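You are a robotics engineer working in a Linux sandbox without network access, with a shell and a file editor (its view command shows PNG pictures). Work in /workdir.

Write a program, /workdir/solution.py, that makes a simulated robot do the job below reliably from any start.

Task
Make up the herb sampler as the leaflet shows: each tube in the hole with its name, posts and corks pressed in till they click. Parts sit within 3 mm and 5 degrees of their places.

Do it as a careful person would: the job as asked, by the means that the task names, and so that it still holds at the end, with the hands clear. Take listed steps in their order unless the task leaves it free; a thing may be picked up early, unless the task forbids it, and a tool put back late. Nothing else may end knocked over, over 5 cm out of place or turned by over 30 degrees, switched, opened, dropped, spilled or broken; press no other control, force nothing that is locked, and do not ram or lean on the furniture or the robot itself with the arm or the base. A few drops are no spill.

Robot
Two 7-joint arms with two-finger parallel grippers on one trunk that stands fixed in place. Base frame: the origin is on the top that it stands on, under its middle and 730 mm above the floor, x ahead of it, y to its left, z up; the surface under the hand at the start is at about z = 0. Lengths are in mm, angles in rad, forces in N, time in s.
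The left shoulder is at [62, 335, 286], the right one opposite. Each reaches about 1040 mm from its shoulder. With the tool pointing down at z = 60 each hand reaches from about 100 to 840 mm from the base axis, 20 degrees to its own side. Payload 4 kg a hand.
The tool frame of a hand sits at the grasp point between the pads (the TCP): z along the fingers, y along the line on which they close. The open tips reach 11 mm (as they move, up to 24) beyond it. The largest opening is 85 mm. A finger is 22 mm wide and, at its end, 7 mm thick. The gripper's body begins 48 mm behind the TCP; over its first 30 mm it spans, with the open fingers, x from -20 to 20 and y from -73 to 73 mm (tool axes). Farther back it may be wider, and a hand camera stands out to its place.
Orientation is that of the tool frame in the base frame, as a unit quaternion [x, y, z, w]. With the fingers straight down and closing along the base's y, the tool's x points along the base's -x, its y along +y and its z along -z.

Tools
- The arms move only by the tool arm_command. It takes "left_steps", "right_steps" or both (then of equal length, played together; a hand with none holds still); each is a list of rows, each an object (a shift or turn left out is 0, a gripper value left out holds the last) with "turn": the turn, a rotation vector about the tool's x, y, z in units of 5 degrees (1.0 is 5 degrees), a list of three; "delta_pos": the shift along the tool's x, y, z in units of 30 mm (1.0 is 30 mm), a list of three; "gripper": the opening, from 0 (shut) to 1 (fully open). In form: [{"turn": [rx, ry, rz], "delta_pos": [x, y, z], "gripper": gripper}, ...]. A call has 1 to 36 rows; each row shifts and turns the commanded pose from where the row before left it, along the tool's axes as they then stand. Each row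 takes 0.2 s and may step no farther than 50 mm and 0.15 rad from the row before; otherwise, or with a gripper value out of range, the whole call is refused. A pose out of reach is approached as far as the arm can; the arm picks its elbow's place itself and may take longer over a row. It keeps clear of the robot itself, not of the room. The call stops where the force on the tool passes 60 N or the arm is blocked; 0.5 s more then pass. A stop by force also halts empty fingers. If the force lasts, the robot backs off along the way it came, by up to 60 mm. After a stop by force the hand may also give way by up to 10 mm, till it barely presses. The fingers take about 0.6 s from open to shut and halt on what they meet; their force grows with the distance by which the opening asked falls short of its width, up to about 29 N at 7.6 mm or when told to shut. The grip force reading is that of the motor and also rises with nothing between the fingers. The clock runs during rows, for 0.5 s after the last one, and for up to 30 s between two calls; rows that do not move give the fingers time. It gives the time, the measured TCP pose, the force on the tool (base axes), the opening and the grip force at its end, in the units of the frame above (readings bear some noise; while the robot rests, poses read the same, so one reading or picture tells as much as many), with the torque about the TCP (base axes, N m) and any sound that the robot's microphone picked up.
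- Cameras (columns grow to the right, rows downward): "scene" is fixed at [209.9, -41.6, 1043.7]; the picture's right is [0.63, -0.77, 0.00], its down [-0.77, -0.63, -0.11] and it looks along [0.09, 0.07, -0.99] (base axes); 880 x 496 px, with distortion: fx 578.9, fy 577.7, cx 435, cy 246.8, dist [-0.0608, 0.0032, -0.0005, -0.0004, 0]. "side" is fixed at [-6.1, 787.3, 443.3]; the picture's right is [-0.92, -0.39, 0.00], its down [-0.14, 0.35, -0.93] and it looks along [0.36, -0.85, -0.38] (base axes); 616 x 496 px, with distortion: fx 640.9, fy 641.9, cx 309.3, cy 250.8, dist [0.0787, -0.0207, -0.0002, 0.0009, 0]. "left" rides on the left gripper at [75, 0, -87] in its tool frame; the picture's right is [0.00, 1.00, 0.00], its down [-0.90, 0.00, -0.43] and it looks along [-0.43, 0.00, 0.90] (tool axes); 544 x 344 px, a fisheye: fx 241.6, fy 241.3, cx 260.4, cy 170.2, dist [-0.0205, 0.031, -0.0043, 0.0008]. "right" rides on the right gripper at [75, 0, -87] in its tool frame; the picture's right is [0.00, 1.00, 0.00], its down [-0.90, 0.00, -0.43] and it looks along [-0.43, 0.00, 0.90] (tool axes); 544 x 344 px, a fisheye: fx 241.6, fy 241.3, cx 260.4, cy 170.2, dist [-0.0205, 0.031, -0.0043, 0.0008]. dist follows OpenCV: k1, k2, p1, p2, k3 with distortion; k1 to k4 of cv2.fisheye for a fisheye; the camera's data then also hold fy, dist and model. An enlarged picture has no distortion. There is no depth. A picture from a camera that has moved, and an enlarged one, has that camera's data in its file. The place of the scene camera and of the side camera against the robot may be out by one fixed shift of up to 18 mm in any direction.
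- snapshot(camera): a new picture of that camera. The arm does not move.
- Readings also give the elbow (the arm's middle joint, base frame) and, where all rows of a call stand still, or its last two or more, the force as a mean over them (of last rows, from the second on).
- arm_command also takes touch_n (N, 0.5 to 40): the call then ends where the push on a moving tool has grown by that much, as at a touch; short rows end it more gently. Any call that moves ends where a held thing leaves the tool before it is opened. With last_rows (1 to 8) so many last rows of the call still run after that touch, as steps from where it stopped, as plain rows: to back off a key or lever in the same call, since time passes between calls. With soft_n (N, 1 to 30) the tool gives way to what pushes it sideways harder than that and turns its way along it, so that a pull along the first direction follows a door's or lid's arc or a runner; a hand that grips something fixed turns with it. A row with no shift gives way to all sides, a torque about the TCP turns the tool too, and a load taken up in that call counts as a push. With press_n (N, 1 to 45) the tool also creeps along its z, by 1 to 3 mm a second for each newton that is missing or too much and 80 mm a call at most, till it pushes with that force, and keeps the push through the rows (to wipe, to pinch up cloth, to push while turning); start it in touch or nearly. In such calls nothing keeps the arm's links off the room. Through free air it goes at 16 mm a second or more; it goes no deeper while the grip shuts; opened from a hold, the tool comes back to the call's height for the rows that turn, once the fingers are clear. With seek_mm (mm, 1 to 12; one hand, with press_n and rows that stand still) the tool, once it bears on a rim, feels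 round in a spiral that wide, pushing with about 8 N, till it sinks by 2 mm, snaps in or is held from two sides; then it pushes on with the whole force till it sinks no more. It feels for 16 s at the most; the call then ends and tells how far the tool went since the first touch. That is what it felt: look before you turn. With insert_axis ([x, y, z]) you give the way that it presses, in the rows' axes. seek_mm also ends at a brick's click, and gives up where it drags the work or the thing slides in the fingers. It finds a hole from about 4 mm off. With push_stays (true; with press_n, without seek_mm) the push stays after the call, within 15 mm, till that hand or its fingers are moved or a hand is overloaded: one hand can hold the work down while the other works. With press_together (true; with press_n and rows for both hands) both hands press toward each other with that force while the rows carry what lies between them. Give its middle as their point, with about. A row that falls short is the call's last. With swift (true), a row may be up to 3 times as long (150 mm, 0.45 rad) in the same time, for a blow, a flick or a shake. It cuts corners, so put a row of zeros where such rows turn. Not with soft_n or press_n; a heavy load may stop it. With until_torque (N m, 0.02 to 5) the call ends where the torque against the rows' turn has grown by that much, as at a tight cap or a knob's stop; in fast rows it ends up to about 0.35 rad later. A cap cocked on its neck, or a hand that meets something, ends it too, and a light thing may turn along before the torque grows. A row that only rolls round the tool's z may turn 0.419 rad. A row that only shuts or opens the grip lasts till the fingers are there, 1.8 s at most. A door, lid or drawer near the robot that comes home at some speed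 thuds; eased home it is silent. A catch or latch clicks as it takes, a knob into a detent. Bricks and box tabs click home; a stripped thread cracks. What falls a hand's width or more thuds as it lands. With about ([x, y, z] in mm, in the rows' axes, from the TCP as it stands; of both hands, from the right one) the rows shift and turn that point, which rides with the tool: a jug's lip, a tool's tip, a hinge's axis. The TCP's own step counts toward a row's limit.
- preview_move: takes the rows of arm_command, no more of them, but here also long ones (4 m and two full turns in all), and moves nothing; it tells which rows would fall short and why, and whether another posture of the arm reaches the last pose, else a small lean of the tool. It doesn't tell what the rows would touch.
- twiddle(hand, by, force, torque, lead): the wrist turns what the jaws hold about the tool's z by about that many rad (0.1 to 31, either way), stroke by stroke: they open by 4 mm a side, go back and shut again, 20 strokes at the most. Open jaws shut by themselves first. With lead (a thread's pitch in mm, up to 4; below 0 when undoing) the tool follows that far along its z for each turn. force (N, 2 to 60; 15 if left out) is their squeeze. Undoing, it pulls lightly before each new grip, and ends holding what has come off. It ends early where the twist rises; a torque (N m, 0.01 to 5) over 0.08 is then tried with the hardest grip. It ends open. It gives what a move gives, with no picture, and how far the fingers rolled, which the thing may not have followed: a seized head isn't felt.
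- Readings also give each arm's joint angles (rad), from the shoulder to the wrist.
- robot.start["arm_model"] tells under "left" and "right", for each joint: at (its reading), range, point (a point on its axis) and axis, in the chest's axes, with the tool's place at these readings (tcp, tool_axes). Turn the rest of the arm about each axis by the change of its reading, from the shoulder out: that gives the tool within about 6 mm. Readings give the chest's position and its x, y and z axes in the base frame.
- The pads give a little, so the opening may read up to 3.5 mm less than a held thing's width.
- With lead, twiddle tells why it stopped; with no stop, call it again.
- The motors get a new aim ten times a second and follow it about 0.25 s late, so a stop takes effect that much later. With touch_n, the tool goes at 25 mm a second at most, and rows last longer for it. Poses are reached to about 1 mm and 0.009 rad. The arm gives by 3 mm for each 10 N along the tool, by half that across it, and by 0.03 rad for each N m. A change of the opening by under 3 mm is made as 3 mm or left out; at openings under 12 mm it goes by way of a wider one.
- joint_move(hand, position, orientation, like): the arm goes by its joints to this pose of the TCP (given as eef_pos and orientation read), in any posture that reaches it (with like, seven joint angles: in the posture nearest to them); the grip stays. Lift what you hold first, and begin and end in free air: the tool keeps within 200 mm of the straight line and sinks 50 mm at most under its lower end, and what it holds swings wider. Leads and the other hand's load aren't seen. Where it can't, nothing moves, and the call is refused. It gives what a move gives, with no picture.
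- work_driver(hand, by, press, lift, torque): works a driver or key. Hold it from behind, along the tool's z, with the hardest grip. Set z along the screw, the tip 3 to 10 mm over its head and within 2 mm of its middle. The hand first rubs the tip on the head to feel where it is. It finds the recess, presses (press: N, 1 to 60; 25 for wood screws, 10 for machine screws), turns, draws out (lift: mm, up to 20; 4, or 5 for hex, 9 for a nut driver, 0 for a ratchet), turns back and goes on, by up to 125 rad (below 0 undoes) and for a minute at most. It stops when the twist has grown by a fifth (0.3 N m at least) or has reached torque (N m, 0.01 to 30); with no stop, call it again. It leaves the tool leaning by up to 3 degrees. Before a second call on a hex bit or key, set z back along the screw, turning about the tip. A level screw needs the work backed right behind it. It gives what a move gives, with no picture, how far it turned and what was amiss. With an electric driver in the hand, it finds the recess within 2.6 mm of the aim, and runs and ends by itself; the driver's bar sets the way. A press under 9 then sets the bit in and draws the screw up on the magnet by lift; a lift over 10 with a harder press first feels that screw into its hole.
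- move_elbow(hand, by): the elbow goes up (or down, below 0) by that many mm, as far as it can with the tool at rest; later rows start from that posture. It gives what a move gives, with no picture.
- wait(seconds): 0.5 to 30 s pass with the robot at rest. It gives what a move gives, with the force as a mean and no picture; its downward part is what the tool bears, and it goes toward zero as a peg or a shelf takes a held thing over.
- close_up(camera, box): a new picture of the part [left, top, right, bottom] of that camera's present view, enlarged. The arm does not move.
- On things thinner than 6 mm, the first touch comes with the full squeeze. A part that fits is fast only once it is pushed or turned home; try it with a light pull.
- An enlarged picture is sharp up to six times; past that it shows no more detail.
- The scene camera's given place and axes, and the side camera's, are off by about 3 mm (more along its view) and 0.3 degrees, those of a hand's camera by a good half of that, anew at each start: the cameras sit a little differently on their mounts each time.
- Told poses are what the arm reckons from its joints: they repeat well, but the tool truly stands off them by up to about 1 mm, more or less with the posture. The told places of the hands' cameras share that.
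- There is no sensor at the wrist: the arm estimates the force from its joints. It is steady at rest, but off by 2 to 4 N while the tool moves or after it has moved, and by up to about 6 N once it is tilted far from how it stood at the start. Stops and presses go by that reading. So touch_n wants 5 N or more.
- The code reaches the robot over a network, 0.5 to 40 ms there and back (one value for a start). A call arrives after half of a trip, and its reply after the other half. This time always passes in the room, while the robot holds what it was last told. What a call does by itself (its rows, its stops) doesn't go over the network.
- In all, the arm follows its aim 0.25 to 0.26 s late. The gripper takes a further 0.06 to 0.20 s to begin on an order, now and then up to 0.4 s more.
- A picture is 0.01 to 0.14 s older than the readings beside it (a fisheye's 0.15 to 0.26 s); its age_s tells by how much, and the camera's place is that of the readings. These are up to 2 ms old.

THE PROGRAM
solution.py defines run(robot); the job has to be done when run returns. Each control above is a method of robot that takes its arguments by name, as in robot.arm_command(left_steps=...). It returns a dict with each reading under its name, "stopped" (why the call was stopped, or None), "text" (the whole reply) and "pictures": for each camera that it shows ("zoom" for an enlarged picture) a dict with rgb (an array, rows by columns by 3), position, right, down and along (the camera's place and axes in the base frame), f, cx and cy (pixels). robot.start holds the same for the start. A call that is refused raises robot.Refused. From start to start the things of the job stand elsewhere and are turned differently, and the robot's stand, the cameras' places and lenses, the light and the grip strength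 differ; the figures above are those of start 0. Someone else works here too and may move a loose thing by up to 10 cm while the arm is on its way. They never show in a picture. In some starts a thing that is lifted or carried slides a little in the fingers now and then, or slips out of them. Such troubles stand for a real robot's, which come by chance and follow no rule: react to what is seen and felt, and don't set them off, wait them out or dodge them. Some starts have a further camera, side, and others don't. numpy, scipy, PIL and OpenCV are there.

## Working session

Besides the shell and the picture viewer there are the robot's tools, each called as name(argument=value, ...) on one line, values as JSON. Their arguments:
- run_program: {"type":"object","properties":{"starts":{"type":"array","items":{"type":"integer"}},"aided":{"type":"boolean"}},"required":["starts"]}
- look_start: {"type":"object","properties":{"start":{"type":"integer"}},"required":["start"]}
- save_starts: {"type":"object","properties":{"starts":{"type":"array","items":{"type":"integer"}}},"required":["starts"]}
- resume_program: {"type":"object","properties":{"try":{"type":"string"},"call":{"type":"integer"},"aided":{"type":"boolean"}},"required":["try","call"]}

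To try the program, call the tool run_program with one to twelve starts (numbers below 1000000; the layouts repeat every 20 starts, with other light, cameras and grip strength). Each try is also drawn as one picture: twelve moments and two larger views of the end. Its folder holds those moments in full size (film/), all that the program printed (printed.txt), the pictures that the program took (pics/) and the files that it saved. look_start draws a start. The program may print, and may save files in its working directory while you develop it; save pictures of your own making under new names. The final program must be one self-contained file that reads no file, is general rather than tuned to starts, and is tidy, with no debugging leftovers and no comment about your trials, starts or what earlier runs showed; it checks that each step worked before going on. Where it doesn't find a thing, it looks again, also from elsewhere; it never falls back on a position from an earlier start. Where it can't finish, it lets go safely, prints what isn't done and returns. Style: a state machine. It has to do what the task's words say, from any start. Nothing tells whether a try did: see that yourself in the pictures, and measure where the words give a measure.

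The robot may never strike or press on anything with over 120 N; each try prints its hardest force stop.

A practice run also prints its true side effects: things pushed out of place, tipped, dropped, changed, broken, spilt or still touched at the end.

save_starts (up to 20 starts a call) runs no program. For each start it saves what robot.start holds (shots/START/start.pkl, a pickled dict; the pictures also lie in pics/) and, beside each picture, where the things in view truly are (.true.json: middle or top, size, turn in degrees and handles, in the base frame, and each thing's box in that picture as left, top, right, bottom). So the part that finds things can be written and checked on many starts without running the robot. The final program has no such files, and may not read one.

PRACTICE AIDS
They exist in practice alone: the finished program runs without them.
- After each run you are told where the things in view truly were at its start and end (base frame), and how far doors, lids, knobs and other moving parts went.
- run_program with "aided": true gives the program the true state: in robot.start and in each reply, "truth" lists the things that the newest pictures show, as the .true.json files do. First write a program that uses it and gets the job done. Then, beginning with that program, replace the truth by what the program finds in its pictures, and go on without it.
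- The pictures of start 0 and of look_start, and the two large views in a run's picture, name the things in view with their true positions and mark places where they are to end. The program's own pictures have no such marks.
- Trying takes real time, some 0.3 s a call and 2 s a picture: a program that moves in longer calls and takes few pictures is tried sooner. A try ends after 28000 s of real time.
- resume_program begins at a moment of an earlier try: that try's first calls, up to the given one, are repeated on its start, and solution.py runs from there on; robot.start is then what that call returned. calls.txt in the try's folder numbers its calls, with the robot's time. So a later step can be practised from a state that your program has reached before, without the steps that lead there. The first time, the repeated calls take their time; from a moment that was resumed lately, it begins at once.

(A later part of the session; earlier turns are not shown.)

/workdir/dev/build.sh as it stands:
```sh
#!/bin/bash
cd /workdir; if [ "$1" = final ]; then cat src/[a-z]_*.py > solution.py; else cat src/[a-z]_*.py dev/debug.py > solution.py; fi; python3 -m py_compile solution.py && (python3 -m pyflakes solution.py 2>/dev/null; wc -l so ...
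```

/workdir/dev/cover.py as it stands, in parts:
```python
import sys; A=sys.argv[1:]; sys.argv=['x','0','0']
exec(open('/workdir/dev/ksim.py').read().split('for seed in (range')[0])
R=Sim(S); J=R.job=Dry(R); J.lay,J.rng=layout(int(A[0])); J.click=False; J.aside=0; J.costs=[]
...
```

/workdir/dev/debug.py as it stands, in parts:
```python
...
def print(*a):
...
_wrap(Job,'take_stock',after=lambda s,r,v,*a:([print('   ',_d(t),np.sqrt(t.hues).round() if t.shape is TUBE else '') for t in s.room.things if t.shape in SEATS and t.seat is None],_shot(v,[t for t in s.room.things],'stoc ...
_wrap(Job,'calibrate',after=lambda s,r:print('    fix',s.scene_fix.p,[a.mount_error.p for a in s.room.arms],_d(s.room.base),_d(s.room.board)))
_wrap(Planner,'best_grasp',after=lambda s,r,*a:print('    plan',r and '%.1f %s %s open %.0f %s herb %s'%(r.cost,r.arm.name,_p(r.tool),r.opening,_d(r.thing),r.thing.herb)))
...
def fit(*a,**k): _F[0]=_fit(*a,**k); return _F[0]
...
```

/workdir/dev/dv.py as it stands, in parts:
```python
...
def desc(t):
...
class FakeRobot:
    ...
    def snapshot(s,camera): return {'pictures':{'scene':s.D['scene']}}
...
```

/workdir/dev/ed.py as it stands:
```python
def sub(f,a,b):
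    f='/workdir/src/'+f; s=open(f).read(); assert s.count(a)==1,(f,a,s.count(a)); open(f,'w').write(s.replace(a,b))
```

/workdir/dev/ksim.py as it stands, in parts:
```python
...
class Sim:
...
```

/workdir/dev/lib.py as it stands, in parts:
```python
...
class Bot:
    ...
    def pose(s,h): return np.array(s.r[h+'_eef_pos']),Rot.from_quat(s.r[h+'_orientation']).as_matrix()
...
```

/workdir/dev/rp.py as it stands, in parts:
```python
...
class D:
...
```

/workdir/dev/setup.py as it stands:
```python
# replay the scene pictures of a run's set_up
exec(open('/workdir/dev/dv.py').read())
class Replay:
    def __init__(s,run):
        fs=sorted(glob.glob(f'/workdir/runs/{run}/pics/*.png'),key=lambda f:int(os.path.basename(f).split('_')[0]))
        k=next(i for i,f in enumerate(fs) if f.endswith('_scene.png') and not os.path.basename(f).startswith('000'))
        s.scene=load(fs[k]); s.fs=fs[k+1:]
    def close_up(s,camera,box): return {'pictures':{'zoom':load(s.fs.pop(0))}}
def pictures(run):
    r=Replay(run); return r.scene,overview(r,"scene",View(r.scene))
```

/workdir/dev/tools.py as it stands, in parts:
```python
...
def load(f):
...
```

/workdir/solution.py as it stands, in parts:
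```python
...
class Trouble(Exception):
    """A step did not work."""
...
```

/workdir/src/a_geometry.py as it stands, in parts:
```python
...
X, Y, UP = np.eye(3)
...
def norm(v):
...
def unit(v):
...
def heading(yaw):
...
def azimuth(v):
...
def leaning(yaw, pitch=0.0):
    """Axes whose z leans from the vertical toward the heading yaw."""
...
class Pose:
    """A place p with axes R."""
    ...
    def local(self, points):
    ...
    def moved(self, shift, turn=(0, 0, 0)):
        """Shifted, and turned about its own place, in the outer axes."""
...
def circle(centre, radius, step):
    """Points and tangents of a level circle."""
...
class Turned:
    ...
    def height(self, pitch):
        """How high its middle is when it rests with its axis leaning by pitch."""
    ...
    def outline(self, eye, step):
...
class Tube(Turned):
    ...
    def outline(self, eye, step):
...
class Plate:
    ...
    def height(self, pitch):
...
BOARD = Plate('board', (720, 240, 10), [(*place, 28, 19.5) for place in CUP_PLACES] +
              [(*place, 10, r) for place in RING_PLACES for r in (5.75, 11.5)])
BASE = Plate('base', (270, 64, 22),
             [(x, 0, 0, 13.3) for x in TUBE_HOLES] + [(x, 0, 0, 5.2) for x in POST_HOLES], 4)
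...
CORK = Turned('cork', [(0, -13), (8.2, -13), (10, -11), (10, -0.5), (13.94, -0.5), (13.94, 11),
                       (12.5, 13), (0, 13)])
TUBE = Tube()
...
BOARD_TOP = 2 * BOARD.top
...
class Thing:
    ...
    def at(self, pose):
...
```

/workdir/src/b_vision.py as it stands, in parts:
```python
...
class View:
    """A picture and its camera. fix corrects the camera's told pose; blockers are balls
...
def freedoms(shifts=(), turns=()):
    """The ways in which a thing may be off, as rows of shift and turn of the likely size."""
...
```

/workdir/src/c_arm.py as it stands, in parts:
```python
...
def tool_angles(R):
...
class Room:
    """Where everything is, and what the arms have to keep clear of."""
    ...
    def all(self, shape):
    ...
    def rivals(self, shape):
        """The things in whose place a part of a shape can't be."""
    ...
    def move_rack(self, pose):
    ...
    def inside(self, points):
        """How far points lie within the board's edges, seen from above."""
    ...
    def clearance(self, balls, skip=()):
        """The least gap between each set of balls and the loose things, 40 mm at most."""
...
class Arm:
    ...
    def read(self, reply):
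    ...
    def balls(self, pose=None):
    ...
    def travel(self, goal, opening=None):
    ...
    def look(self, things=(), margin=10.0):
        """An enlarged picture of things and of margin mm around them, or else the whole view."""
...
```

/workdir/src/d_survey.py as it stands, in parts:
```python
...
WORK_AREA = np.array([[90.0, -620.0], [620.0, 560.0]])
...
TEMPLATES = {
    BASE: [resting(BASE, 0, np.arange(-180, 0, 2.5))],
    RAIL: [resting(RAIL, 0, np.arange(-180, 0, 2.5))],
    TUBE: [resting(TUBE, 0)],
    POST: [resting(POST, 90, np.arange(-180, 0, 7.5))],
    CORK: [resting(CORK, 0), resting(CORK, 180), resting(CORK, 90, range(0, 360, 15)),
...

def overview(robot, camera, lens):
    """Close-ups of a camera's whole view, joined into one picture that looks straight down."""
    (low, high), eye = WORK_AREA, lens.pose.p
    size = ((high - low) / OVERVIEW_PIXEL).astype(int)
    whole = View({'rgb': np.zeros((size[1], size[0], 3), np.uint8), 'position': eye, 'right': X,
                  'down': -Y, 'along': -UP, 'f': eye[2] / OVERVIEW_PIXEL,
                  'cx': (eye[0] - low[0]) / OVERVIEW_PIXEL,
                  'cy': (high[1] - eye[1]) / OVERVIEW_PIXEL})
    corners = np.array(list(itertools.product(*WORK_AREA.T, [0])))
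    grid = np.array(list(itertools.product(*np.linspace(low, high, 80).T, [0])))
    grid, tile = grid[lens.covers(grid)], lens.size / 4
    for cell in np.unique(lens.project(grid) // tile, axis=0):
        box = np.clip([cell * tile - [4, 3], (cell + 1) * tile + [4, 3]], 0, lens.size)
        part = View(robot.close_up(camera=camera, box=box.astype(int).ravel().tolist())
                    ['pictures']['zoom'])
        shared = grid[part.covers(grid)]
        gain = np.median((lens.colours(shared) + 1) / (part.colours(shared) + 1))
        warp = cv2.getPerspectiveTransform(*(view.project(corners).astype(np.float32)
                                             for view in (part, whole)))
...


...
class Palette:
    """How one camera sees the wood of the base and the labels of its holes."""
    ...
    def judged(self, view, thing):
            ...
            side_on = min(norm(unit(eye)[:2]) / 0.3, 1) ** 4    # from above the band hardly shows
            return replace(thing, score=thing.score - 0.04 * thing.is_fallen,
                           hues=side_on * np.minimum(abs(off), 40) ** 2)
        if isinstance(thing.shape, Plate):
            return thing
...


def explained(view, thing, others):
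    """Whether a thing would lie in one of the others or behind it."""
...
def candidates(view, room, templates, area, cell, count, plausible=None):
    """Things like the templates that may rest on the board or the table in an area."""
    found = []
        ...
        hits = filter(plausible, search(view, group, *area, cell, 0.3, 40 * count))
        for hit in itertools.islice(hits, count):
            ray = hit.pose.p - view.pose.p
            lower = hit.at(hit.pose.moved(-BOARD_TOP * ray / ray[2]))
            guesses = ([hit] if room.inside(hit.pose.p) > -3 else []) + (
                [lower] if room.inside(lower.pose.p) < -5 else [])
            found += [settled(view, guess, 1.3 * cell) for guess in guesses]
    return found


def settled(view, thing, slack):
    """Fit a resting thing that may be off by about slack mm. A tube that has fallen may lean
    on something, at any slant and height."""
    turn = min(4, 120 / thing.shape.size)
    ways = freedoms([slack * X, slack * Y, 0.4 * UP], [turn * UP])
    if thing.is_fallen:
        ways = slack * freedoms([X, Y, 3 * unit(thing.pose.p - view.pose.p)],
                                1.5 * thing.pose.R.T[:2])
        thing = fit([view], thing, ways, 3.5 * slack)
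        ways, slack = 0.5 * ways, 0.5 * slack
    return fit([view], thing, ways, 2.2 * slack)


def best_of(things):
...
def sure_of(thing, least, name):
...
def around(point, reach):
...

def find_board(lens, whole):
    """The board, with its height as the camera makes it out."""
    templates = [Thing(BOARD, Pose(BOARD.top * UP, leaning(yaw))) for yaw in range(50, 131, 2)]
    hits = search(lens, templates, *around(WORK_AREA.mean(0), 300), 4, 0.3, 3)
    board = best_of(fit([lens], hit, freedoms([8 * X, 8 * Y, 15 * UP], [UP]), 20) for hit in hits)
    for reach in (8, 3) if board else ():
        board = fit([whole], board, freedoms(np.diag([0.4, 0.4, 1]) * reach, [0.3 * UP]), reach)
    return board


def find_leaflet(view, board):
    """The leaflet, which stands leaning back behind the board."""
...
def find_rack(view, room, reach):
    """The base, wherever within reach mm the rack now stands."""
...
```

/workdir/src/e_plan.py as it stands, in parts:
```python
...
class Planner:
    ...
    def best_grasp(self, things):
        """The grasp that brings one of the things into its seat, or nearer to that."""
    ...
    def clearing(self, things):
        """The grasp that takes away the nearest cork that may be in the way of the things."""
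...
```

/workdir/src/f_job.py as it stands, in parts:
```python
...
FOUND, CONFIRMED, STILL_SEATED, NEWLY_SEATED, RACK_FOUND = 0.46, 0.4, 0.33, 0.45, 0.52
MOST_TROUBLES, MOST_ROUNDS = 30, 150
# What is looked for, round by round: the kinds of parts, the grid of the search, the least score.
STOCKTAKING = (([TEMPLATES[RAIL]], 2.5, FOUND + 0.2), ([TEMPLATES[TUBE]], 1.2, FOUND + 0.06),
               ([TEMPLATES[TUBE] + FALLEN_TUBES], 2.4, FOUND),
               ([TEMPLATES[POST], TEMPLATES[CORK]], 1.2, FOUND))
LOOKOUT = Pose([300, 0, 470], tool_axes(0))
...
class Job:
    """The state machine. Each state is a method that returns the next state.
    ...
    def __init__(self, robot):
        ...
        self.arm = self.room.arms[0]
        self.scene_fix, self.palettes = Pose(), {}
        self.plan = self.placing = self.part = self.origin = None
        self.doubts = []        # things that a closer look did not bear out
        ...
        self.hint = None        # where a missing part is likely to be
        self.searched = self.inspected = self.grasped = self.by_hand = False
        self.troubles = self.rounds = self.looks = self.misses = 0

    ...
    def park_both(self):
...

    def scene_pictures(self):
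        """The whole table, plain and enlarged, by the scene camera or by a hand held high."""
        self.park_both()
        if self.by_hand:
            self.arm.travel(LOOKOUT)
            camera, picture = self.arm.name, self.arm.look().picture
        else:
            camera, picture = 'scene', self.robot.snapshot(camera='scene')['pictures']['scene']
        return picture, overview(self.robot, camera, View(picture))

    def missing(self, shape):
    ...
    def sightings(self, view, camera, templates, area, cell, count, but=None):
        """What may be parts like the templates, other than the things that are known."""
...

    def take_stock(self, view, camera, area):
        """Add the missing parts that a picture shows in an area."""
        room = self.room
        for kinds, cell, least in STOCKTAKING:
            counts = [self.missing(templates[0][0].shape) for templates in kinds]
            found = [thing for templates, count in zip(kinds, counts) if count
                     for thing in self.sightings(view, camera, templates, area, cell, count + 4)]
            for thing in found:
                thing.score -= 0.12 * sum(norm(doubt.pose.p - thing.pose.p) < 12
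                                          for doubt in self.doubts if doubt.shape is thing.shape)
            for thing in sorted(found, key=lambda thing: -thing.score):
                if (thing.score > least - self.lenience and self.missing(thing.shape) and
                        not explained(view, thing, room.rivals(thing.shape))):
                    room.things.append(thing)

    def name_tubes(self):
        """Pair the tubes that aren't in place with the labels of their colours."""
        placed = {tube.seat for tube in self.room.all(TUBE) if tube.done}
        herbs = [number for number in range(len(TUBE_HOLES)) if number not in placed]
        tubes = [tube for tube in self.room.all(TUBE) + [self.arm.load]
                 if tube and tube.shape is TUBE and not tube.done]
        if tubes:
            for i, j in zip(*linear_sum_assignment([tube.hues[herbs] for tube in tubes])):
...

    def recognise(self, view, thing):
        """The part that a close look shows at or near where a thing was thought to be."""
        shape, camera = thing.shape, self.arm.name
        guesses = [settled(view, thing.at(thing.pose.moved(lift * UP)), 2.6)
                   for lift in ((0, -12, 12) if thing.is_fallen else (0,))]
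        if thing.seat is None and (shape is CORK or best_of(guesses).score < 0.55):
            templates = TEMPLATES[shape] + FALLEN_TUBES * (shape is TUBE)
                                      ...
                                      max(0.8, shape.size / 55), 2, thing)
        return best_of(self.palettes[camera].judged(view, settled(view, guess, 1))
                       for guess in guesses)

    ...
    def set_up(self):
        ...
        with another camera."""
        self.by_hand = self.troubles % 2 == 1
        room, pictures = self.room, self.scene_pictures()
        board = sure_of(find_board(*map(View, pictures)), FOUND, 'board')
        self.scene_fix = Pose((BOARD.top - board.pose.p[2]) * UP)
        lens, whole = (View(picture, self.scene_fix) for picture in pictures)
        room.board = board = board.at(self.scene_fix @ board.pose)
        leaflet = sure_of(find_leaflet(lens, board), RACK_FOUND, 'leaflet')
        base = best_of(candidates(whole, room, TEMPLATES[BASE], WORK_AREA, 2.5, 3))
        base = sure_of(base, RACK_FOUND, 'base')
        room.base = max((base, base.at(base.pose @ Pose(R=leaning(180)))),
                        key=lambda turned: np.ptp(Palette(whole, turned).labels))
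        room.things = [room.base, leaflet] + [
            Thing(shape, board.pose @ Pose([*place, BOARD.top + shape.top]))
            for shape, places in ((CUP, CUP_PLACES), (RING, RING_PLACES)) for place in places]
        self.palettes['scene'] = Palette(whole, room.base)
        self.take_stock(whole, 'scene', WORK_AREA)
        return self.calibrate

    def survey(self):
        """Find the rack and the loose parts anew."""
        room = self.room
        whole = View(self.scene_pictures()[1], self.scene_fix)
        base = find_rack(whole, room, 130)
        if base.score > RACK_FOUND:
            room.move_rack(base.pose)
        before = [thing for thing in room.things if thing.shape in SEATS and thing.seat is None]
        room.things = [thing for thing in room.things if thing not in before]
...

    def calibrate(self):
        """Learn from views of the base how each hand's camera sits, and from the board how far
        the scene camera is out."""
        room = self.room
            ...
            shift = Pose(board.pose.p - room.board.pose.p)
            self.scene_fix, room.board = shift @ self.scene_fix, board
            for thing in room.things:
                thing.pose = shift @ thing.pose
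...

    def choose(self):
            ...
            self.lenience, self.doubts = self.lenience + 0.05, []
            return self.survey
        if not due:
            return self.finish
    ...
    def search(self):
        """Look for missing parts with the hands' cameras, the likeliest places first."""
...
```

View /workdir/pics/a.png

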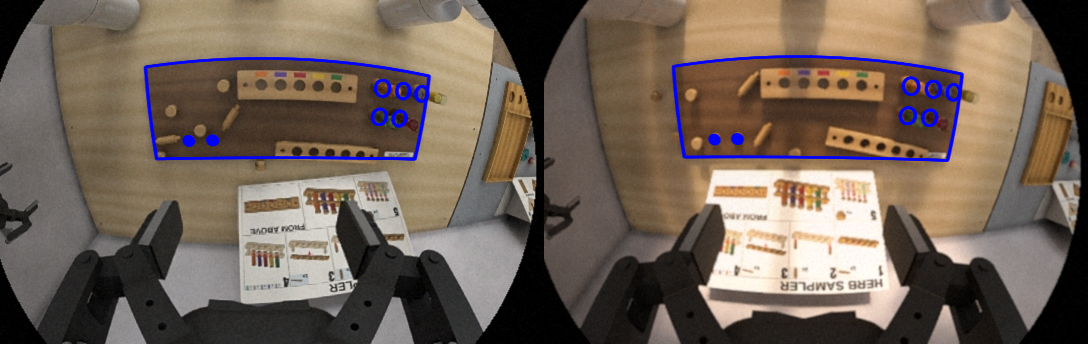

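```bash
cd /workdir && cp -r src /tmp/src_038 && cat > /tmp/e.py <<'E'
exec(open('/workdir/dev/ed.py').read())
# --- flat prior
sub('d_survey.py','''        for hit in itertools.islice(hits, count):
            ray = hit.pose.p - view.pose.p
            lower = hit.at(hit.pose.moved(-BOARD_TOP * ray / ray[2]))
            guesses = ([hit] if room.inside(hit.pose.p) > -3 else []) + (
                [lower] if room.inside(lower.pose.p) < -5 else [])
            found += [settled(view, guess, 1.3 * cell) for guess in guesses]
    return found


def settled(view, thing, slack):
    """Fit a resting thing that may be off by about slack mm. A tube that has fallen may lean
    on something, at any slant and height."""
    turn = min(4, 120 / thing.shape.size)
    ways = freedoms([slack * X, slack * Y, 0.4 * UP], [turn * UP])
    if thing.is_fallen:
        ways = slack * freedoms([X, Y, 3 * unit(thing.pose.p - view.pose.p)],
                                1.5 * thing.pose.R.T[:2])
        thing = fit([view], thing, ways, 3.5 * slack)
        ways, slack = 0.5 * ways, 0.5 * slack
    return fit([view], thing, ways, 2.2 * slack)
''','''        found += [settled(view, room, guess, 1.3 * cell) for hit in itertools.islice(hits, count)
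                  for guess in grounded(view, room, hit, hit.pose.p[2] - BOARD_TOP)]
    return found


def grounded(view, room, thing, height):
    """A thing moved along the line of sight to a height over the board or the table beside it."""
    ray = thing.pose.p - view.pose.p
    high, low = (thing.at(thing.pose.moved((ground + height - thing.pose.p[2]) * ray / ray[2]))
                 for ground in (BOARD_TOP, 0))
    return [high] * bool(room.inside(high.pose.p) > -3) + [low] * bool(room.inside(low.pose.p) < -5)


def settled(view, room, thing, slack):
    """Fit a resting thing that may be off by about slack mm. A tube that has fallen lies flat,
    or else leans on something at any slant and height."""
    ways = freedoms([slack * X, slack * Y, 0.4 * UP], [min(4, 120 / thing.shape.size) * UP])
    if not thing.is_fallen:
        return fit([view], thing, ways, 2.2 * slack)
    slants = freedoms([X, Y, 3 * unit(thing.pose.p - view.pose.p)], 1.5 * thing.pose.R.T[:2])
    for size, reach in ((1, 3.5), (0.5, 1.1)):
        thing = fit([view], thing, size * slack * slants, reach * slack)
    level = thing.at(Pose(thing.pose.p, leaning(azimuth(thing.pose.axis), 90)))
    return best_of([replace(thing, score=thing.score - 0.04)] + [
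        fit([view], flat, ways, 2.2 * slack) for flat in grounded(view, room, level, TUBE.radius)])
''')
sub('d_survey.py','''            return replace(thing, score=thing.score - 0.04 * thing.is_fallen,
                           hues=side_on * np.minimum(abs(off), 40) ** 2)
''','''            return replace(thing, hues=side_on * np.minimum(abs(off), 40) ** 2)
''')
sub('f_job.py','settled(view, thing.at(thing.pose.moved(lift * UP)), 2.6)','settled(view, self.room, thing.at(thing.pose.moved(lift * UP)), 2.6)')
sub('f_job.py','settled(view, guess, 1))','settled(view, self.room, guess, 1))')
# --- set-up from a plain picture
sub('d_survey.py','''def find_board(lens, whole):
    """The board, with its height as the camera makes it out."""
    templates = [Thing(BOARD, Pose(BOARD.top * UP, leaning(yaw))) for yaw in range(50, 131, 2)]
    hits = search(lens, templates, *around(WORK_AREA.mean(0), 300), 4, 0.3, 3)
    board = best_of(fit([lens], hit, freedoms([8 * X, 8 * Y, 15 * UP], [UP]), 20) for hit in hits)
    for reach in (8, 3) if board else ():
        board = fit([whole], board, freedoms(np.diag([0.4, 0.4, 1]) * reach, [0.3 * UP]), reach)
    return board
''','''def board_seen(view, board):
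    """The board where a camera that may be out of place makes it out, in height too."""
    for reach in (24, 8, 3):
        ways = freedoms(reach * np.diag([0.4, 0.4, 0.7]), [max(0.3, reach / 24) * UP])
        board = fit([view], board, ways, reach)
    return board


def find_board(view):
    templates = [Thing(BOARD, Pose(BOARD.top * UP, leaning(yaw))) for yaw in range(50, 131, 2)]
    hits = search(view, templates, *around(WORK_AREA.mean(0), 300), 4, 0.3, 3)
    return best_of(board_seen(view, hit) for hit in hits)
''')
sub('f_job.py','''    def scene_pictures(self):
        """The whole table, plain and enlarged, by the scene camera or by a hand held high."""
        self.park_both()
        if self.by_hand:
            self.arm.travel(LOOKOUT)
            camera, picture = self.arm.name, self.arm.look().picture
        else:
            camera, picture = 'scene', self.robot.snapshot(camera='scene')['pictures']['scene']
        return picture, overview(self.robot, camera, View(picture))
''','''    def table_picture(self, by_hand=False):
        """The whole table, by the scene camera or by a hand held high."""
        self.park_both()
        if by_hand:
            self.arm.travel(LOOKOUT)
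            return self.arm.look().picture
        return self.robot.snapshot(camera='scene')['pictures']['scene']
''')
sub('f_job.py','''        self.by_hand = self.troubles % 2 == 1
        room, pictures = self.room, self.scene_pictures()
        board = sure_of(find_board(*map(View, pictures)), FOUND, 'board')
        self.scene_fix = Pose((BOARD.top - board.pose.p[2]) * UP)
        lens, whole = (View(picture, self.scene_fix) for picture in pictures)
        room.board = board = board.at(self.scene_fix @ board.pose)
        leaflet = sure_of(find_leaflet(lens, board), RACK_FOUND, 'leaflet')
        base = best_of(candidates(whole, room, TEMPLATES[BASE], WORK_AREA, 2.5, 3))
        base = sure_of(base, RACK_FOUND, 'base')
        room.base = max((base, base.at(base.pose @ Pose(R=leaning(180)))),
                        key=lambda turned: np.ptp(Palette(whole, turned).labels))
''','''        room, picture = self.room, self.table_picture(by_hand=self.troubles % 2 == 1)
        board = sure_of(find_board(View(picture)), FOUND, 'board')
        fix = Pose((BOARD.top - board.pose.p[2]) * UP)
        view, board = View(picture, fix), board.at(fix @ board.pose)
        room.board, leaflet = board, sure_of(find_leaflet(view, board), RACK_FOUND, 'leaflet')
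        base = best_of(candidates(view, room, TEMPLATES[BASE], WORK_AREA, 2.5, 3))
        base = sure_of(base, FOUND, 'base')
        room.base = max((base, base.at(base.pose @ Pose(R=leaning(180)))),
                        key=lambda turned: np.ptp(Palette(view, turned).labels))
''')
sub('f_job.py','''        self.palettes['scene'] = Palette(whole, room.base)
        self.take_stock(whole, 'scene', WORK_AREA)
        return self.calibrate
''','''        return self.survey
''')
sub('f_job.py','''        """Find the rack and the loose parts anew."""
        room = self.room
        whole = View(self.scene_pictures()[1], self.scene_fix)
        base = find_rack(whole, room, 130)
        if base.score > RACK_FOUND:
            room.move_rack(base.pose)
''','''        """Find the rack and the loose parts; the board tells how far the scene camera is out."""
        room, picture = self.room, overview(self.robot, View(self.table_picture()))
        board = board_seen(View(picture), room.board)
        whole = View(picture, Pose(room.board.pose.p - board.pose.p))
        base = find_rack(whole, room, 130)
        if base.score > RACK_FOUND:
            room.move_rack(base.pose)
        self.palettes.setdefault('scene', Palette(whole, room.base))
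''')
sub('f_job.py','''        """Learn from views of the base how each hand's camera sits, and from the board how far
        the scene camera is out."""''','''        """Learn from views of the base how each hand's camera sits, and where the board is for
        the hands."""''')
sub('f_job.py','''            self.scene_fix, room.board = shift @ self.scene_fix, board
''','''            room.board = board
''')
sub('f_job.py','''        self.scene_fix, self.palettes = Pose(), {}
''','''        self.palettes = {}
''')
sub('f_job.py','self.grasped = self.by_hand = False','self.grasped = False')
sub('d_survey.py','''def overview(robot, camera, lens):
    """Close-ups of a camera's whole view, joined into one picture that looks straight down."""''','''def overview(robot, lens):
    """Close-ups of the scene camera's view, joined into one picture that looks straight down."""''')
sub('d_survey.py',"close_up(camera=camera, box=box.astype","close_up(camera='scene', box=box.astype")
E
python3 /tmp/e.py; sed -i "s/s.scene_fix.p,//" dev/debug.py; sed -i 's/overview(r,"scene",View/overview(r,View/' dev/setup.py; grep -n "scene_fix\|scene_pictures" dev/ksim.py dev/debug.py; dev/build.sh; awk 'length>100 {print FILENAME": "FNR}' src/*.py
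cat > /tmp/t17.py <<'E'
import os; os.environ['OMP_NUM_THREADS']=os.environ['OPENBLAS_NUM_THREADS']='1'
exec(open('/workdir/dev/setup.py').read())
cv2.setNumThreads(1)
from multiprocessing import Pool
def one(a):
    run,hand=a
    try:
        fs=sorted(glob.glob(f'/workdir/runs/{run}/pics/*_{"left" if hand else "scene"}.png')); pic=load([f for f in fs if not os.path.basename(f).startswith('000')][0])
    except Exception as e: return None
    room=Room(); b=find_board(View(pic)); fix=Pose((BOARD.top-b.pose.p[2])*UP); v=View(pic,fix); room.board=b=b.at(fix@b.pose)
    l=find_leaflet(v,b); c=sorted(candidates(v,room,TEMPLATES[BASE],WORK_AREA,2.5,3),key=lambda t:-t.score); base=c[0]
    other=[t.score for t in c if norm(t.pose.p-base.pose.p)>10]
    two=(base, base.at(base.pose @ Pose(R=leaning(180)))); pt=[np.ptp(Palette(v,t).labels) for t in two]; base=two[np.argmax(pt)]
    rel=b.pose.local(base.pose.p)
    return '%s %d b%.2f az%.1f z%.1f l%.2f base%.2f/%.2f rel %s az %.1f ptp %.0f/%.0f'%(run,hand,b.score,azimuth(b.pose.R[:,0]),fix.p[2],l.score,base.score,max(other or [0]),rel[:2].round(1),azimuth(base.pose.R[:,0]),max(pt),min(pt))
runs=[(os.path.basename(r),0) for r in sorted(glob.glob('/workdir/runs/03[4-8]_*'))]+[(f'038_start{n}',1) for n in (60,62,63,66,72)]
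with Pool(4) as p:
    for r in p.imap(one,runs):
        if r: print(r)
E
time python3 /tmp/t17.py
```

```text
2005 solution.py
034_start43 0 b0.75 az90.0 z-11.1 l0.90 base0.87/0.69 rel [ 0.6 59.4] az -90.0 ptp 197/1
034_start54 0 b0.81 az90.0 z-6.5 l0.75 base0.88/0.66 rel [ 0.5 59.2] az -90.0 ptp 193/1
035_start43 0 b0.75 az90.0 z-11.1 l0.90 base0.87/0.69 rel [ 0.6 59.4] az -90.0 ptp 196/1
035_start54 0 b0.80 az90.0 z-6.5 l0.75 base0.88/0.66 rel [ 0.5 59.2] az -90.0 ptp 193/1
035_start59 0 b0.78 az89.9 z-6.0 l0.74 base0.86/0.67 rel [ 0.7 58.9] az -90.1 ptp 209/1
036_start300 0 b0.74 az89.7 z-9.4 l0.88 base0.89/0.70 rel [ 0.3 59.6] az -90.3 ptp 202/2
036_start301 0 b0.76 az89.9 z-7.5 l0.88 base0.93/0.70 rel [-0.1 59.1] az -90.2 ptp 199/1
036_start302 0 b0.75 az89.9 z-9.2 l0.74 base0.89/0.68 rel [ 0.8 58.9] az -90.1 ptp 198/1
036_start303 0 b0.74 az90.0 z-12.8 l0.90 base0.87/0.67 rel [ 0.8 59.1] az -90.1 ptp 208/1
036_start304 0 b0.77 az90.2 z-11.3 l0.74 base0.89/0.66 rel [ 0.7 59. ] az -89.9 ptp 224/1
036_start305 0 b0.75 az89.9 z-11.4 l0.86 base0.90/0.68 rel [-0.1 60.1] az -90.1 ptp 199/0
036_start306 0 b0.74 az90.1 z-15.3 l0.77 base0.87/0.72 rel [ 0.9 59.3] az -90.0 ptp 226/2
036_start307 0 b0.75 az90.0 z-19.1 l0.77 base0.92/0.69 rel [ 0.3 59.2] az -90.0 ptp 201/1
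036_start309 0 b0.76 az90.0 z-12.5 l0.91 base0.91/0.71 rel [-0.4 60. ] az -90.0 ptp 229/1
036_start310 0 b0.79 az90.0 z-11.7 l0.83 base0.91/0.68 rel [ 0.7 58.9] az -90.0 ptp 225/1
037_start311 0 b0.71 az90.6 z-11.1 l0.75 base0.88/0.66 rel [ 0.8 59.4] az -89.5 ptp 228/1
037_start312 0 b0.77 az90.3 z-10.8 l0.73 base0.86/0.67 rel [ 0.8 59. ] az -89.9 ptp 220/3
037_start313 0 b0.80 az90.0 z-13.0 l0.88 base0.94/0.74 rel [ 0.1 60.1] az -90.1 ptp 206/1
037_start314 0 b0.67 az90.0 z-10.9 l0.90 base0.88/0.66 rel [ 0.2 60.6] az -90.1 ptp 210/2
037_start315 0 b0.74 az90.0 z-5.6 l0.84 base0.93/0.68 rel [-0.4 59.6] az -90.0 ptp 208/1
037_start316 0 b0.76 az90.1 z-11.5 l0.73 base0.87/0.68 rel [ 0.7 59.1] az -90.0 ptp 199/1
037_start317 0 b0.65 az90.2 z-9.6 l0.75 base0.88/0.67 rel [ 0.9 60.8] az -89.8 ptp 198/3
037_start318 0 b0.78 az89.8 z-6.0 l0.91 base0.91/0.70 rel [ 0.2 59.5] az -90.2 ptp 212/1
037_start325 0 b0.76 az90.2 z-9.4 l0.76 base0.87/0.70 rel [ 0.7 59.2] az -89.9 ptp 189/0
037_start329 0 b0.74 az90.0 z-4.4 l0.71 base0.89/0.69 rel [ 0. 60.] az -89.9 ptp 205/1
038_start61 0 b0.73 az90.1 z-11.4 l0.80 base0.91/0.67 rel [ 0.3 59.1] az -90.0 ptp 209/2
038_start63 0 b0.70 az90.2 z-5.9 l0.74 base0.92/0.75 rel [ 0.7 60.3] az -89.8 ptp 220/1
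038_start64 0 b0.70 az90.1 z-12.1 l0.88 base0.89/0.68 rel [ 0.3 59.6] az -89.9 ptp 217/2
038_start66 0 b0.67 az90.2 z-10.6 l0.77 base0.86/0.67 rel [ 0.4 60.5] az -90.0 ptp 188/2
038_start77 0 b0.77 az90.1 z-12.2 l0.92 base0.89/0.70 rel [ 0.7 59.4] az -90.0 ptp 197/1
038_start60 1 b0.73 az90.1 z5.2 l0.68 base0.91/0.69 rel [ 0.7 60.1] az -90.1 ptp 181/1
038_start62 1 b0.76 az90.2 z1.0 l0.66 base0.91/0.69 rel [ 0.7 59.7] az -90.0 ptp 156/2
038_start63 1 b0.67 az90.1 z5.1 l0.70 base0.90/0.68 rel [ 0.7 60.2] az -90.1 ptp 211/2
038_start66 1 b0.62 az89.8 z0.9 l0.68 base0.88/0.69 rel [ 1.1 60.6] az -90.4 ptp 169/2
038_start72 1 b0.77 az89.9 z0.6 l0.69 base0.91/0.68 rel [ 0.3 60.1] az -90.1 ptp 207/1
real	0m51.573s
user	1m38.474s
sys	0m1.439s
```

```bash
cd /workdir && cat > /tmp/e.py <<'E'
exec(open('/workdir/dev/ed.py').read())
s=open('/workdir/src/f_job.py').read()
a=s.index('    def take_stock('); b=s.index('    def name_tubes(')
new='''    def take_stock(self, view, camera, area):
        """Add the missing parts that a picture shows in an area. Parts that were barely made out
        before give way to those that show better."""
        room = self.room
        for kinds, cell, least in STOCKTAKING:
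            kinds = {templates[0][0].shape: templates for templates in kinds}
            if not any(map(self.missing, kinds)):
                continue
            found = [thing for shape in kinds for thing in room.all(shape)
                     if thing.seat is None and thing.score < PLAIN]
            room.things = [thing for thing in room.things if thing not in found]
            for shape in filter(self.missing, kinds):
                count = self.missing(shape) + 4
                for thing in self.sightings(view, camera, kinds[shape], area, cell, count):
                    thing.score -= 0.12 * sum(norm(doubt.pose.p - thing.pose.p) < 12
                                              for doubt in self.doubts if doubt.shape is shape)
                    found += [thing] * bool(thing.score > least - self.lenience)
            for thing in sorted(found, key=lambda thing: -thing.score):
                if self.missing(thing.shape) and not explained(view, thing, room.rivals(thing)):
                    room.things.append(thing)

'''
s=s[:a]+new.replace('room.rivals(thing))','room.rivals(thing.shape))').replace("                if self.missing(thing.shape) and not explained(view, thing, room.rivals(thing.shape)):","                rivals = room.rivals(thing.shape)\n                if self.missing(thing.shape) and not explained(view, thing, rivals):")+s[b:]
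open('/workdir/src/f_job.py','w').write(s)
sub('f_job.py','''MOST_TROUBLES, MOST_ROUNDS''','''PLAIN = 0.55    # the score from which there is no need to look for a better match
MOST_TROUBLES, MOST_ROUNDS''')
sub('f_job.py','(shape is CORK or best_of(guesses).score < 0.55)','(shape is CORK or best_of(guesses).score < PLAIN)')
sub('f_job.py',"base = sure_of(base, FOUND, 'base')","base = sure_of(base, RACK_FOUND, 'base')")
E
python3 /tmp/e.py; dev/build.sh; awk 'length>100 {print FILENAME": "FNR}' src/*.py
cat > /tmp/t18.py <<'E'
exec(open('/workdir/dev/rp.py').read())
from types import SimpleNamespace as NS
def job_of(d):
    j=Job.__new__(Job); j.room=d.room; j.palettes=d.pal; j.doubts=[]; j.lenience=0; j.arm=NS(name=d.d['arm']); return j
for run in (66,62,77):
  for f in sorted(glob.glob(f'/workdir/runs/038_start{run}/d*_seen.pkl'))[-14 if run!=77 else 0:]:
    d=D(f); t=d.room.things[d.d['index']]
    if t.shape is not TUBE or not t.is_fallen: continue
    r=job_of(d).recognise(d.view,t); print(d.f,desc(d.result),'->',desc(r))
    if run==66: break
for f in ('038_start66/d057','035_start54/d089','035_start59/d110','035_start59/d061'):
    d=D(f'/workdir/runs/{f}_stock.pkl'); room=d.room; cam,area=d.d['args'][:2]; j=job_of(d)
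    room.things=[t for t in room.things if t.shape is not TUBE or t.seat is not None]; n=len(room.things)
    t0=time.process_time(); j.take_stock(d.view,cam,area); print(f,'%.0fs'%(time.process_time()-t0))
    for t in room.all(TUBE):
        if t.seat is None: print('    ',desc(t),np.argmin(t.hues))
E
python3 /tmp/t18.py
```

```text
2013 solution.py
038_start66/d038_seen.pkl tube [464.68 127.91  12.1 ] tilt 87.8 az -90.2 sc 0.60 -> tube [464.68 128.26  12.81] tilt 90.0 az -90.2 sc 0.61
038_start62/d229_seen.pkl tube [511.4  118.91  12.12] tilt 87.7 az -87.8 sc 0.55 -> tube [511.39 119.25  12.79] tilt 90.0 az -87.8 sc 0.56
038_start77/d040_seen.pkl tube [309.29 288.53  37.92] tilt 105.0 az 52.0 sc 0.48 -> tube [309.29 288.53  37.92] tilt 105.0 az 52.0 sc 0.48
038_start66/d057 11s
     tube [465.82 129.55  12.5 ] tilt 90.0 az -89.7 sc 0.64 0
035_start54/d089 15s
     tube [281.38 291.5   52.82] tilt 87.1 az -170.4 sc 0.58 2
035_start59/d110 20s
     tube [306.01 292.16  87.07] tilt 30.5 az -165.5 sc 0.60 2
035_start59/d061 16s
     tube [259.98 238.91  67.56] tilt 0.0 az 0.0 sc 0.58 4
     tube [262.45 354.99  80.27] tilt 3.4 az -40.6 sc 0.56 4
     tube [304.36 297.35  79.  ] tilt 29.4 az -173.3 sc 0.56 2
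```

```bash
cd /workdir && sed -n 40,110p dev/ksim.py | cut -c1-260; ls shots | tr '\n' ' '
```

```text
        return h,q,bad
    def arm_command(s,**k):
        h,q,bad=s.play(k,True); s.q[h]=q; s.n+=1; s.t+=.5; return s.reply()
    def preview_move(s,**k): return {'text':'would fall short' if s.play(k,False)[2] else ''}
    def wait(s,seconds): return s.reply()
    def move_elbow(s,hand,by):
        c,q=s.ch[hand],s.q[hand]; lo,hi=c.limits.T+[[.08],[-.08]]; pose=c.forward(q)[2]; z0=c.forward(q)[0][3][2]
        for _ in range(40):
            P,A,T=c.forward(q); n=np.linalg.svd(np.c_[np.cross(A,T.p-P),A*300].T)[2][-1]*.05
            z,q2=max(((c.forward(q+k*n)[0][3][2],q+k*n) for k in(1,-1)),key=lambda x:x[0])
            if z<P[3][2]+.3 or (q2<lo).any() and (q2-q)[q2<lo].min()<0 or (q2>hi).any() and (q2-q)[q2>hi].max()>0 or z>z0+by: break
            q=s.solve(hand,q2,pose)[0]; s.note(hand,q)
        s.q[hand]=q; s.t+=1; s.n+=1; return s.reply()
    def joint_move(s,hand,position,orientation,like):
        q,e=s.solve(hand,np.clip(like,*s.ch[hand].limits.T),Pose(position,Rotation.from_quat(orientation).as_matrix()),15)
        if e>1: raise s.Refused('no way')
        s.q[hand]=q; s.jm+=1; s.t+=8; s.n+=1; return s.reply()
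def layout(seed):
    rng=np.random.default_rng(seed); T={}
    for t in truth(seed%20): T[(t['name'],tuple(np.round(t['centre'],-1)))]=t
    things=[from_truth(t) for t in T.values()]
    room=Room(); room.board=[t for t in things if t.shape is BOARD][0]; room.base=[t for t in things if t.shape is BASE][0]
    room.things=[room.base]+[t for t in things if t.shape not in(BOARD,BASE)]+[Thing(shape,room.board.pose@Pose([*p,BOARD.top+shape.top])) for shape,ps in((CUP,CUP_PLACES),(RING,RING_PLACES)) for p in ps]
    for i,t in enumerate(room.all(TUBE)): t.herb=i
    for t in room.all(POST): t.top_known=False
    if seed>=20:
        for t in room.all(POST)+room.all(CORK):
            for _ in range(200):
                p=t.pose.p+np.r_[rng.uniform(-70,70,2),0]; pitch=90 if t.shape is POST else rng.choice([0,0,0,0,90,180])
                p[2]=t.shape.height(pitch)+10*(room.inside(p)>0); n=t.at(Pose(p,leaning(rng.uniform(0,360),pitch)))
                if room.clearance(n.balls()[None],[t])[0]>14 and abs(room.inside(p))>18 and p[0]>200: t.pose=n.pose; break
    return room,rng
class Dry(Job):
    def set_up(s):
        r=s.lay; s.park_both(); s.room.board,s.room.base,s.room.things=r.board,r.base,r.things
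        for arm in s.room.arms:
            s.use(arm)
            for yaw in (0, np.copysign(90, arm.rest[1]), 180): arm.travel(Pose(r.base.pose.p + [30, 0, 160], tool_axes(yaw)), FULL_OPENING)
        return s.choose
    def survey(s): s.park_both(); return s.choose
    def name_tubes(s): pass
    def recognise(s,v,t): return replace(t,score=1)
    def measure_load(s): pass
    def aim(s): return s.placing.target
    def check_seat(s,*a): pass
    def set_down(s): s.aside+=1; return Job.set_down(s)
    def heard_click(s): c,s.click=s.click,False; return c
    def press(s): s.click=s.part.top_known or s.rng.random()<.5; return Job.press(s)
    def grasp(s):
        if V: print('  grasp %.1f'%s.plan.cost,s.plan.arm.name,s.plan.thing.shape.name,s.plan.tool.p.round(),np.round(tool_angles(s.plan.tool.R)))
        s.robot.width=HANDLING[s.plan.thing.shape].width; s.costs.append(s.plan.cost); return Job.grasp(s)
Arm.look=lambda s,*a:None
def _push(s,goal,force): s.feel(goal,force,4); return 0
Arm.push=_push
def _grip(s,o): s.command([{'gripper':(o or s.robot.width)/85}]) if o or True else 0
Arm.grip=_grip
def rack_seen(view,room,*a,**k): return replace(room.base,score=1)
_ic,_gl,_cf,_fo=Arm.is_clear,Arm.glide,Arm.can_follow,Arm.follow
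WHY=[]
def is_clear(self,across,goal,opening):
    r=_ic(self,across,goal,opening)
    if V and not r:
        up, down = plumb_line(self.pose, across[0]), plumb_line(across[-1], goal)
        places, axes = stacked(up + across + down); joints, elbows = self.chain.postures(places, axes); room=self.chain.leeway(joints)
        roll=np.unwrap(np.r_[self.joints[6], joints[:, 6]]); lean=joints[:, 1] * self.chain.signs[1]
        L=self.chain.link_balls(elbows, places,axes); H=carried(hand_balls(opening), places, axes)
        w='room' if room[len(up):].min()<.03 else 'roll' if abs(roll[1+len(up):]).max()>3 else 'lean' if lean.min() < min(lean[len(up)], lean[-1], 0) - 0.25 else 'Lth' if self.room.clearance(L).min()<0 else 'Lfix' if self.room.fixed_clearance(L,self).min()<0 e
        WHY.append('%d%s'%(across[0].p[2],w))
    return r
def can_follow(s,p): r=_cf(s,p); WHY.append('%dCF%d'%(p[0].p[2],r)); return r
def follow(s,*a): r=_fo(s,*a); WHY.append('F%d'%r); return r
0 1 10 11 12 13 14 15 16 17 18 19 2 3 4 5 6 7 8 9 
```

```bash
cd /workdir && cat > /tmp/t19.py <<'E'
src=open('/workdir/dev/ksim.py').read(); exec(src[:src.index('def layout')])
exec(open('/workdir/dev/rp.py').read().split('\n',1)[1])
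from multiprocessing import Pool
def mk(f,lay):
    d=D(f); S=pickle.load(open(f'/workdir/shots/{lay}/start.pkl','rb')); sim=Sim(S); j=Job(sim); sim.job=j
    j.room.board,j.room.base,j.room.things=d.room.board,d.room.base,d.room.things; j.park_both(); return j
j=mk('/workdir/runs/038_start66/d057_stock.pkl',6); room=j.room
t=[t for t in room.all(TUBE) if t.seat is None][0]; t.herb=0
print(desc(room.things[1]))
t.pose=Pose([464.7,128.3,12.8],leaning(-90.2,90)); p=j.planner.best_grasp([t]); print(p and (p.cost,p.arm.name,p.tool.p,tool_angles(p.tool.R)))
def one(seed):
    rng=np.random.default_rng(seed)
    while True:
        p=np.r_[rng.uniform(150,540),rng.uniform(-150,450),0]; yaw=rng.uniform(0,360) if rng.random()<.7 else rng.choice([-90,90])+rng.normal()*3
        ends=p+np.outer([-55,0,55],heading(yaw)); ins=room.inside(ends)
        if not(ins[1]>15 or ins.max()<-11): continue
        p[2]=12.5+10*(ins[1]>0); t.pose=Pose(p,leaning(yaw,90))
        if room.clearance(t.balls()[None],[t])[0]>0: break
    r=j.planner.best_grasp([t]) or j.planner.clearing([t])
    return p,yaw,r and r.cost
with Pool(4) as P: R=P.map(one,range(120))
im=np.full((760,620,3),255,np.uint8)
px=lambda p:(int(p[0]),int(520-p[1]))
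for th_ in room.things+[room.board]:
    if th_ is not t:
        for q in th_.outline(np.array([330,0,5000.]),3)[0]: cv2.circle(im,px(q),1,(120,120,120))
for p,yaw,c in R: cv2.arrowedLine(im,px(p-50*heading(yaw)),px(p+50*heading(yaw)),(0,160,0) if c else (0,0,255),1 if c else 2,tipLength=.1)
print(np.mean([r[2] is None for r in R])); cv2.imwrite('/workdir/pics/a.png',im)
E
time python3 /tmp/t19.py; grep -B8 -A8 "no way to grasp" runs/038_start72/log.txt | cut -c1-150
```

```text
leaflet [566.16 -29.67 132.  ] tilt 62.0 az 90.6 sc 0.74
(np.float64(23.996723202770703), 'left', array([464.57,  90.3 ,  34.92]), (np.float64(89.80000000000001), np.float64(0.0)))
0.2
    feel 8N from [ 0.05 -0.13 22.9 ] to [0.35 1.17 7.3 ] TOUCH
679 t851 c198 CHOOSE
679 t851 c198 PRESS
       heard: snap
       F [-1.8, -4.2, 25.6]
    feel 26N from [ 0.06 -0.11 22.33] to [ 1.76  2.39 12.63] 
686 t860 c198 CHOOSE
    plan None
choose: there is no way to grasp a cork
686 t860 c198 RECOVER
687 t861 c198 SURVEY
709 t881 c206 CALIBRATE
    fix [ 0.75  0.25 -0.85] [array([-0.02,  0.5 ,  0.55]), array([ 0.25, -1.19, -2.21])] base [268.7 -58.7  20.6] tilt 0.0 az -89 sc 0.77 board [330.1
709 t881 c206 CHOOSE
709 t881 c206 INSPECT
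    seat 0 rail ('0.81', True, None, array([0., 0., 0.]))
    seat 0 tube ('0.66', np.True_, None, array([0., 0., 0.]))
real	0m39.743s
user	1m15.111s
sys	0m0.102s
```

View /workdir/pics/a.png

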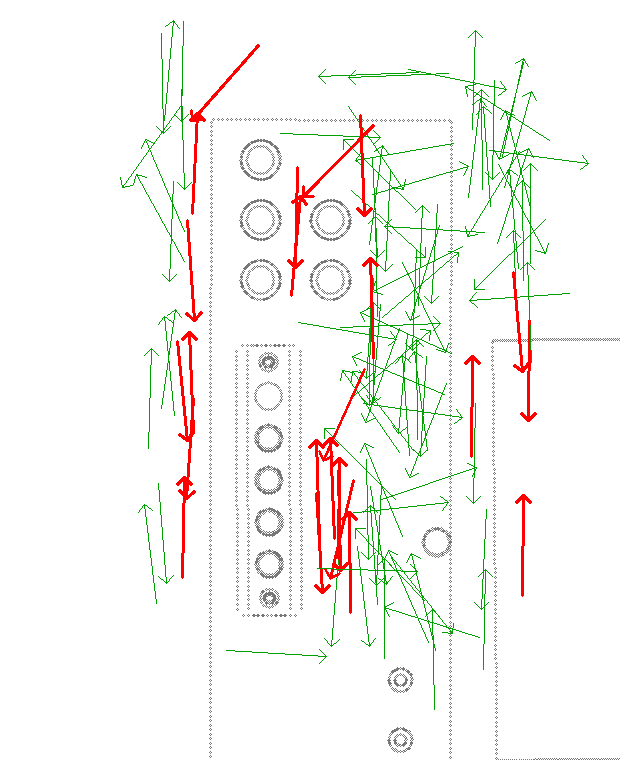

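```bash
cd /workdir && cat dev/ks.sh; (timeout 500 python3 dev/ksim.py 0 4 2>&1 | cut -c1-200 | tail -8); dev/build.sh; echo "INJECT=((TUBE,4),(CORK,4))" >> solution.py; cat dev/inject.py >> solution.py; cat >> solution.py <<'E'
_su=Job.set_up
def set_up(s):
    if s.troubles==0 and int(s.robot.start['pictures']['scene']['rgb'].sum())%2==0: raise Trouble('INJECT by hand')
    return _su(s)
Job.set_up=set_up
E
```

```text
#!/bin/bash
cd /workdir; m=$(( ($1+$2)/2 )); python3 -u dev/ksim.py $1 $m > /tmp/k0.txt 2>&1 & python3 -u dev/ksim.py $m $2 > /tmp/k1.txt 2>&1; wait; cat /tmp/k0.txt /tmp/k1.txt | grep -v "Not done: [15] of [15] \(rail\|tube\|cork\)" | cut -c1-110 | uniq
== 0 troubles 0 aside 3 jm 1 t 473 cpu 36 maxcost 21 worst 40 left [373. 422. 300.] [55.  0.] [ 85. 338. 706.]
== 1 troubles 0 aside 3 jm 2 t 535 cpu 43 maxcost 23 worst 1 left [ 397. -163.  330.] [-164.   38.] [124.  82. 620.]
== 2 troubles 0 aside 5 jm 1 t 506 cpu 37 maxcost 21 worst 40 left [373. 422. 300.] [55.  0.] [ 85. 338. 706.]
== 3 troubles 0 aside 2 jm 1 t 420 cpu 24 maxcost 18 worst 38 left [440.  52.  79.] [60. 45.] [377. 283. 558.]
2013 solution.py
```

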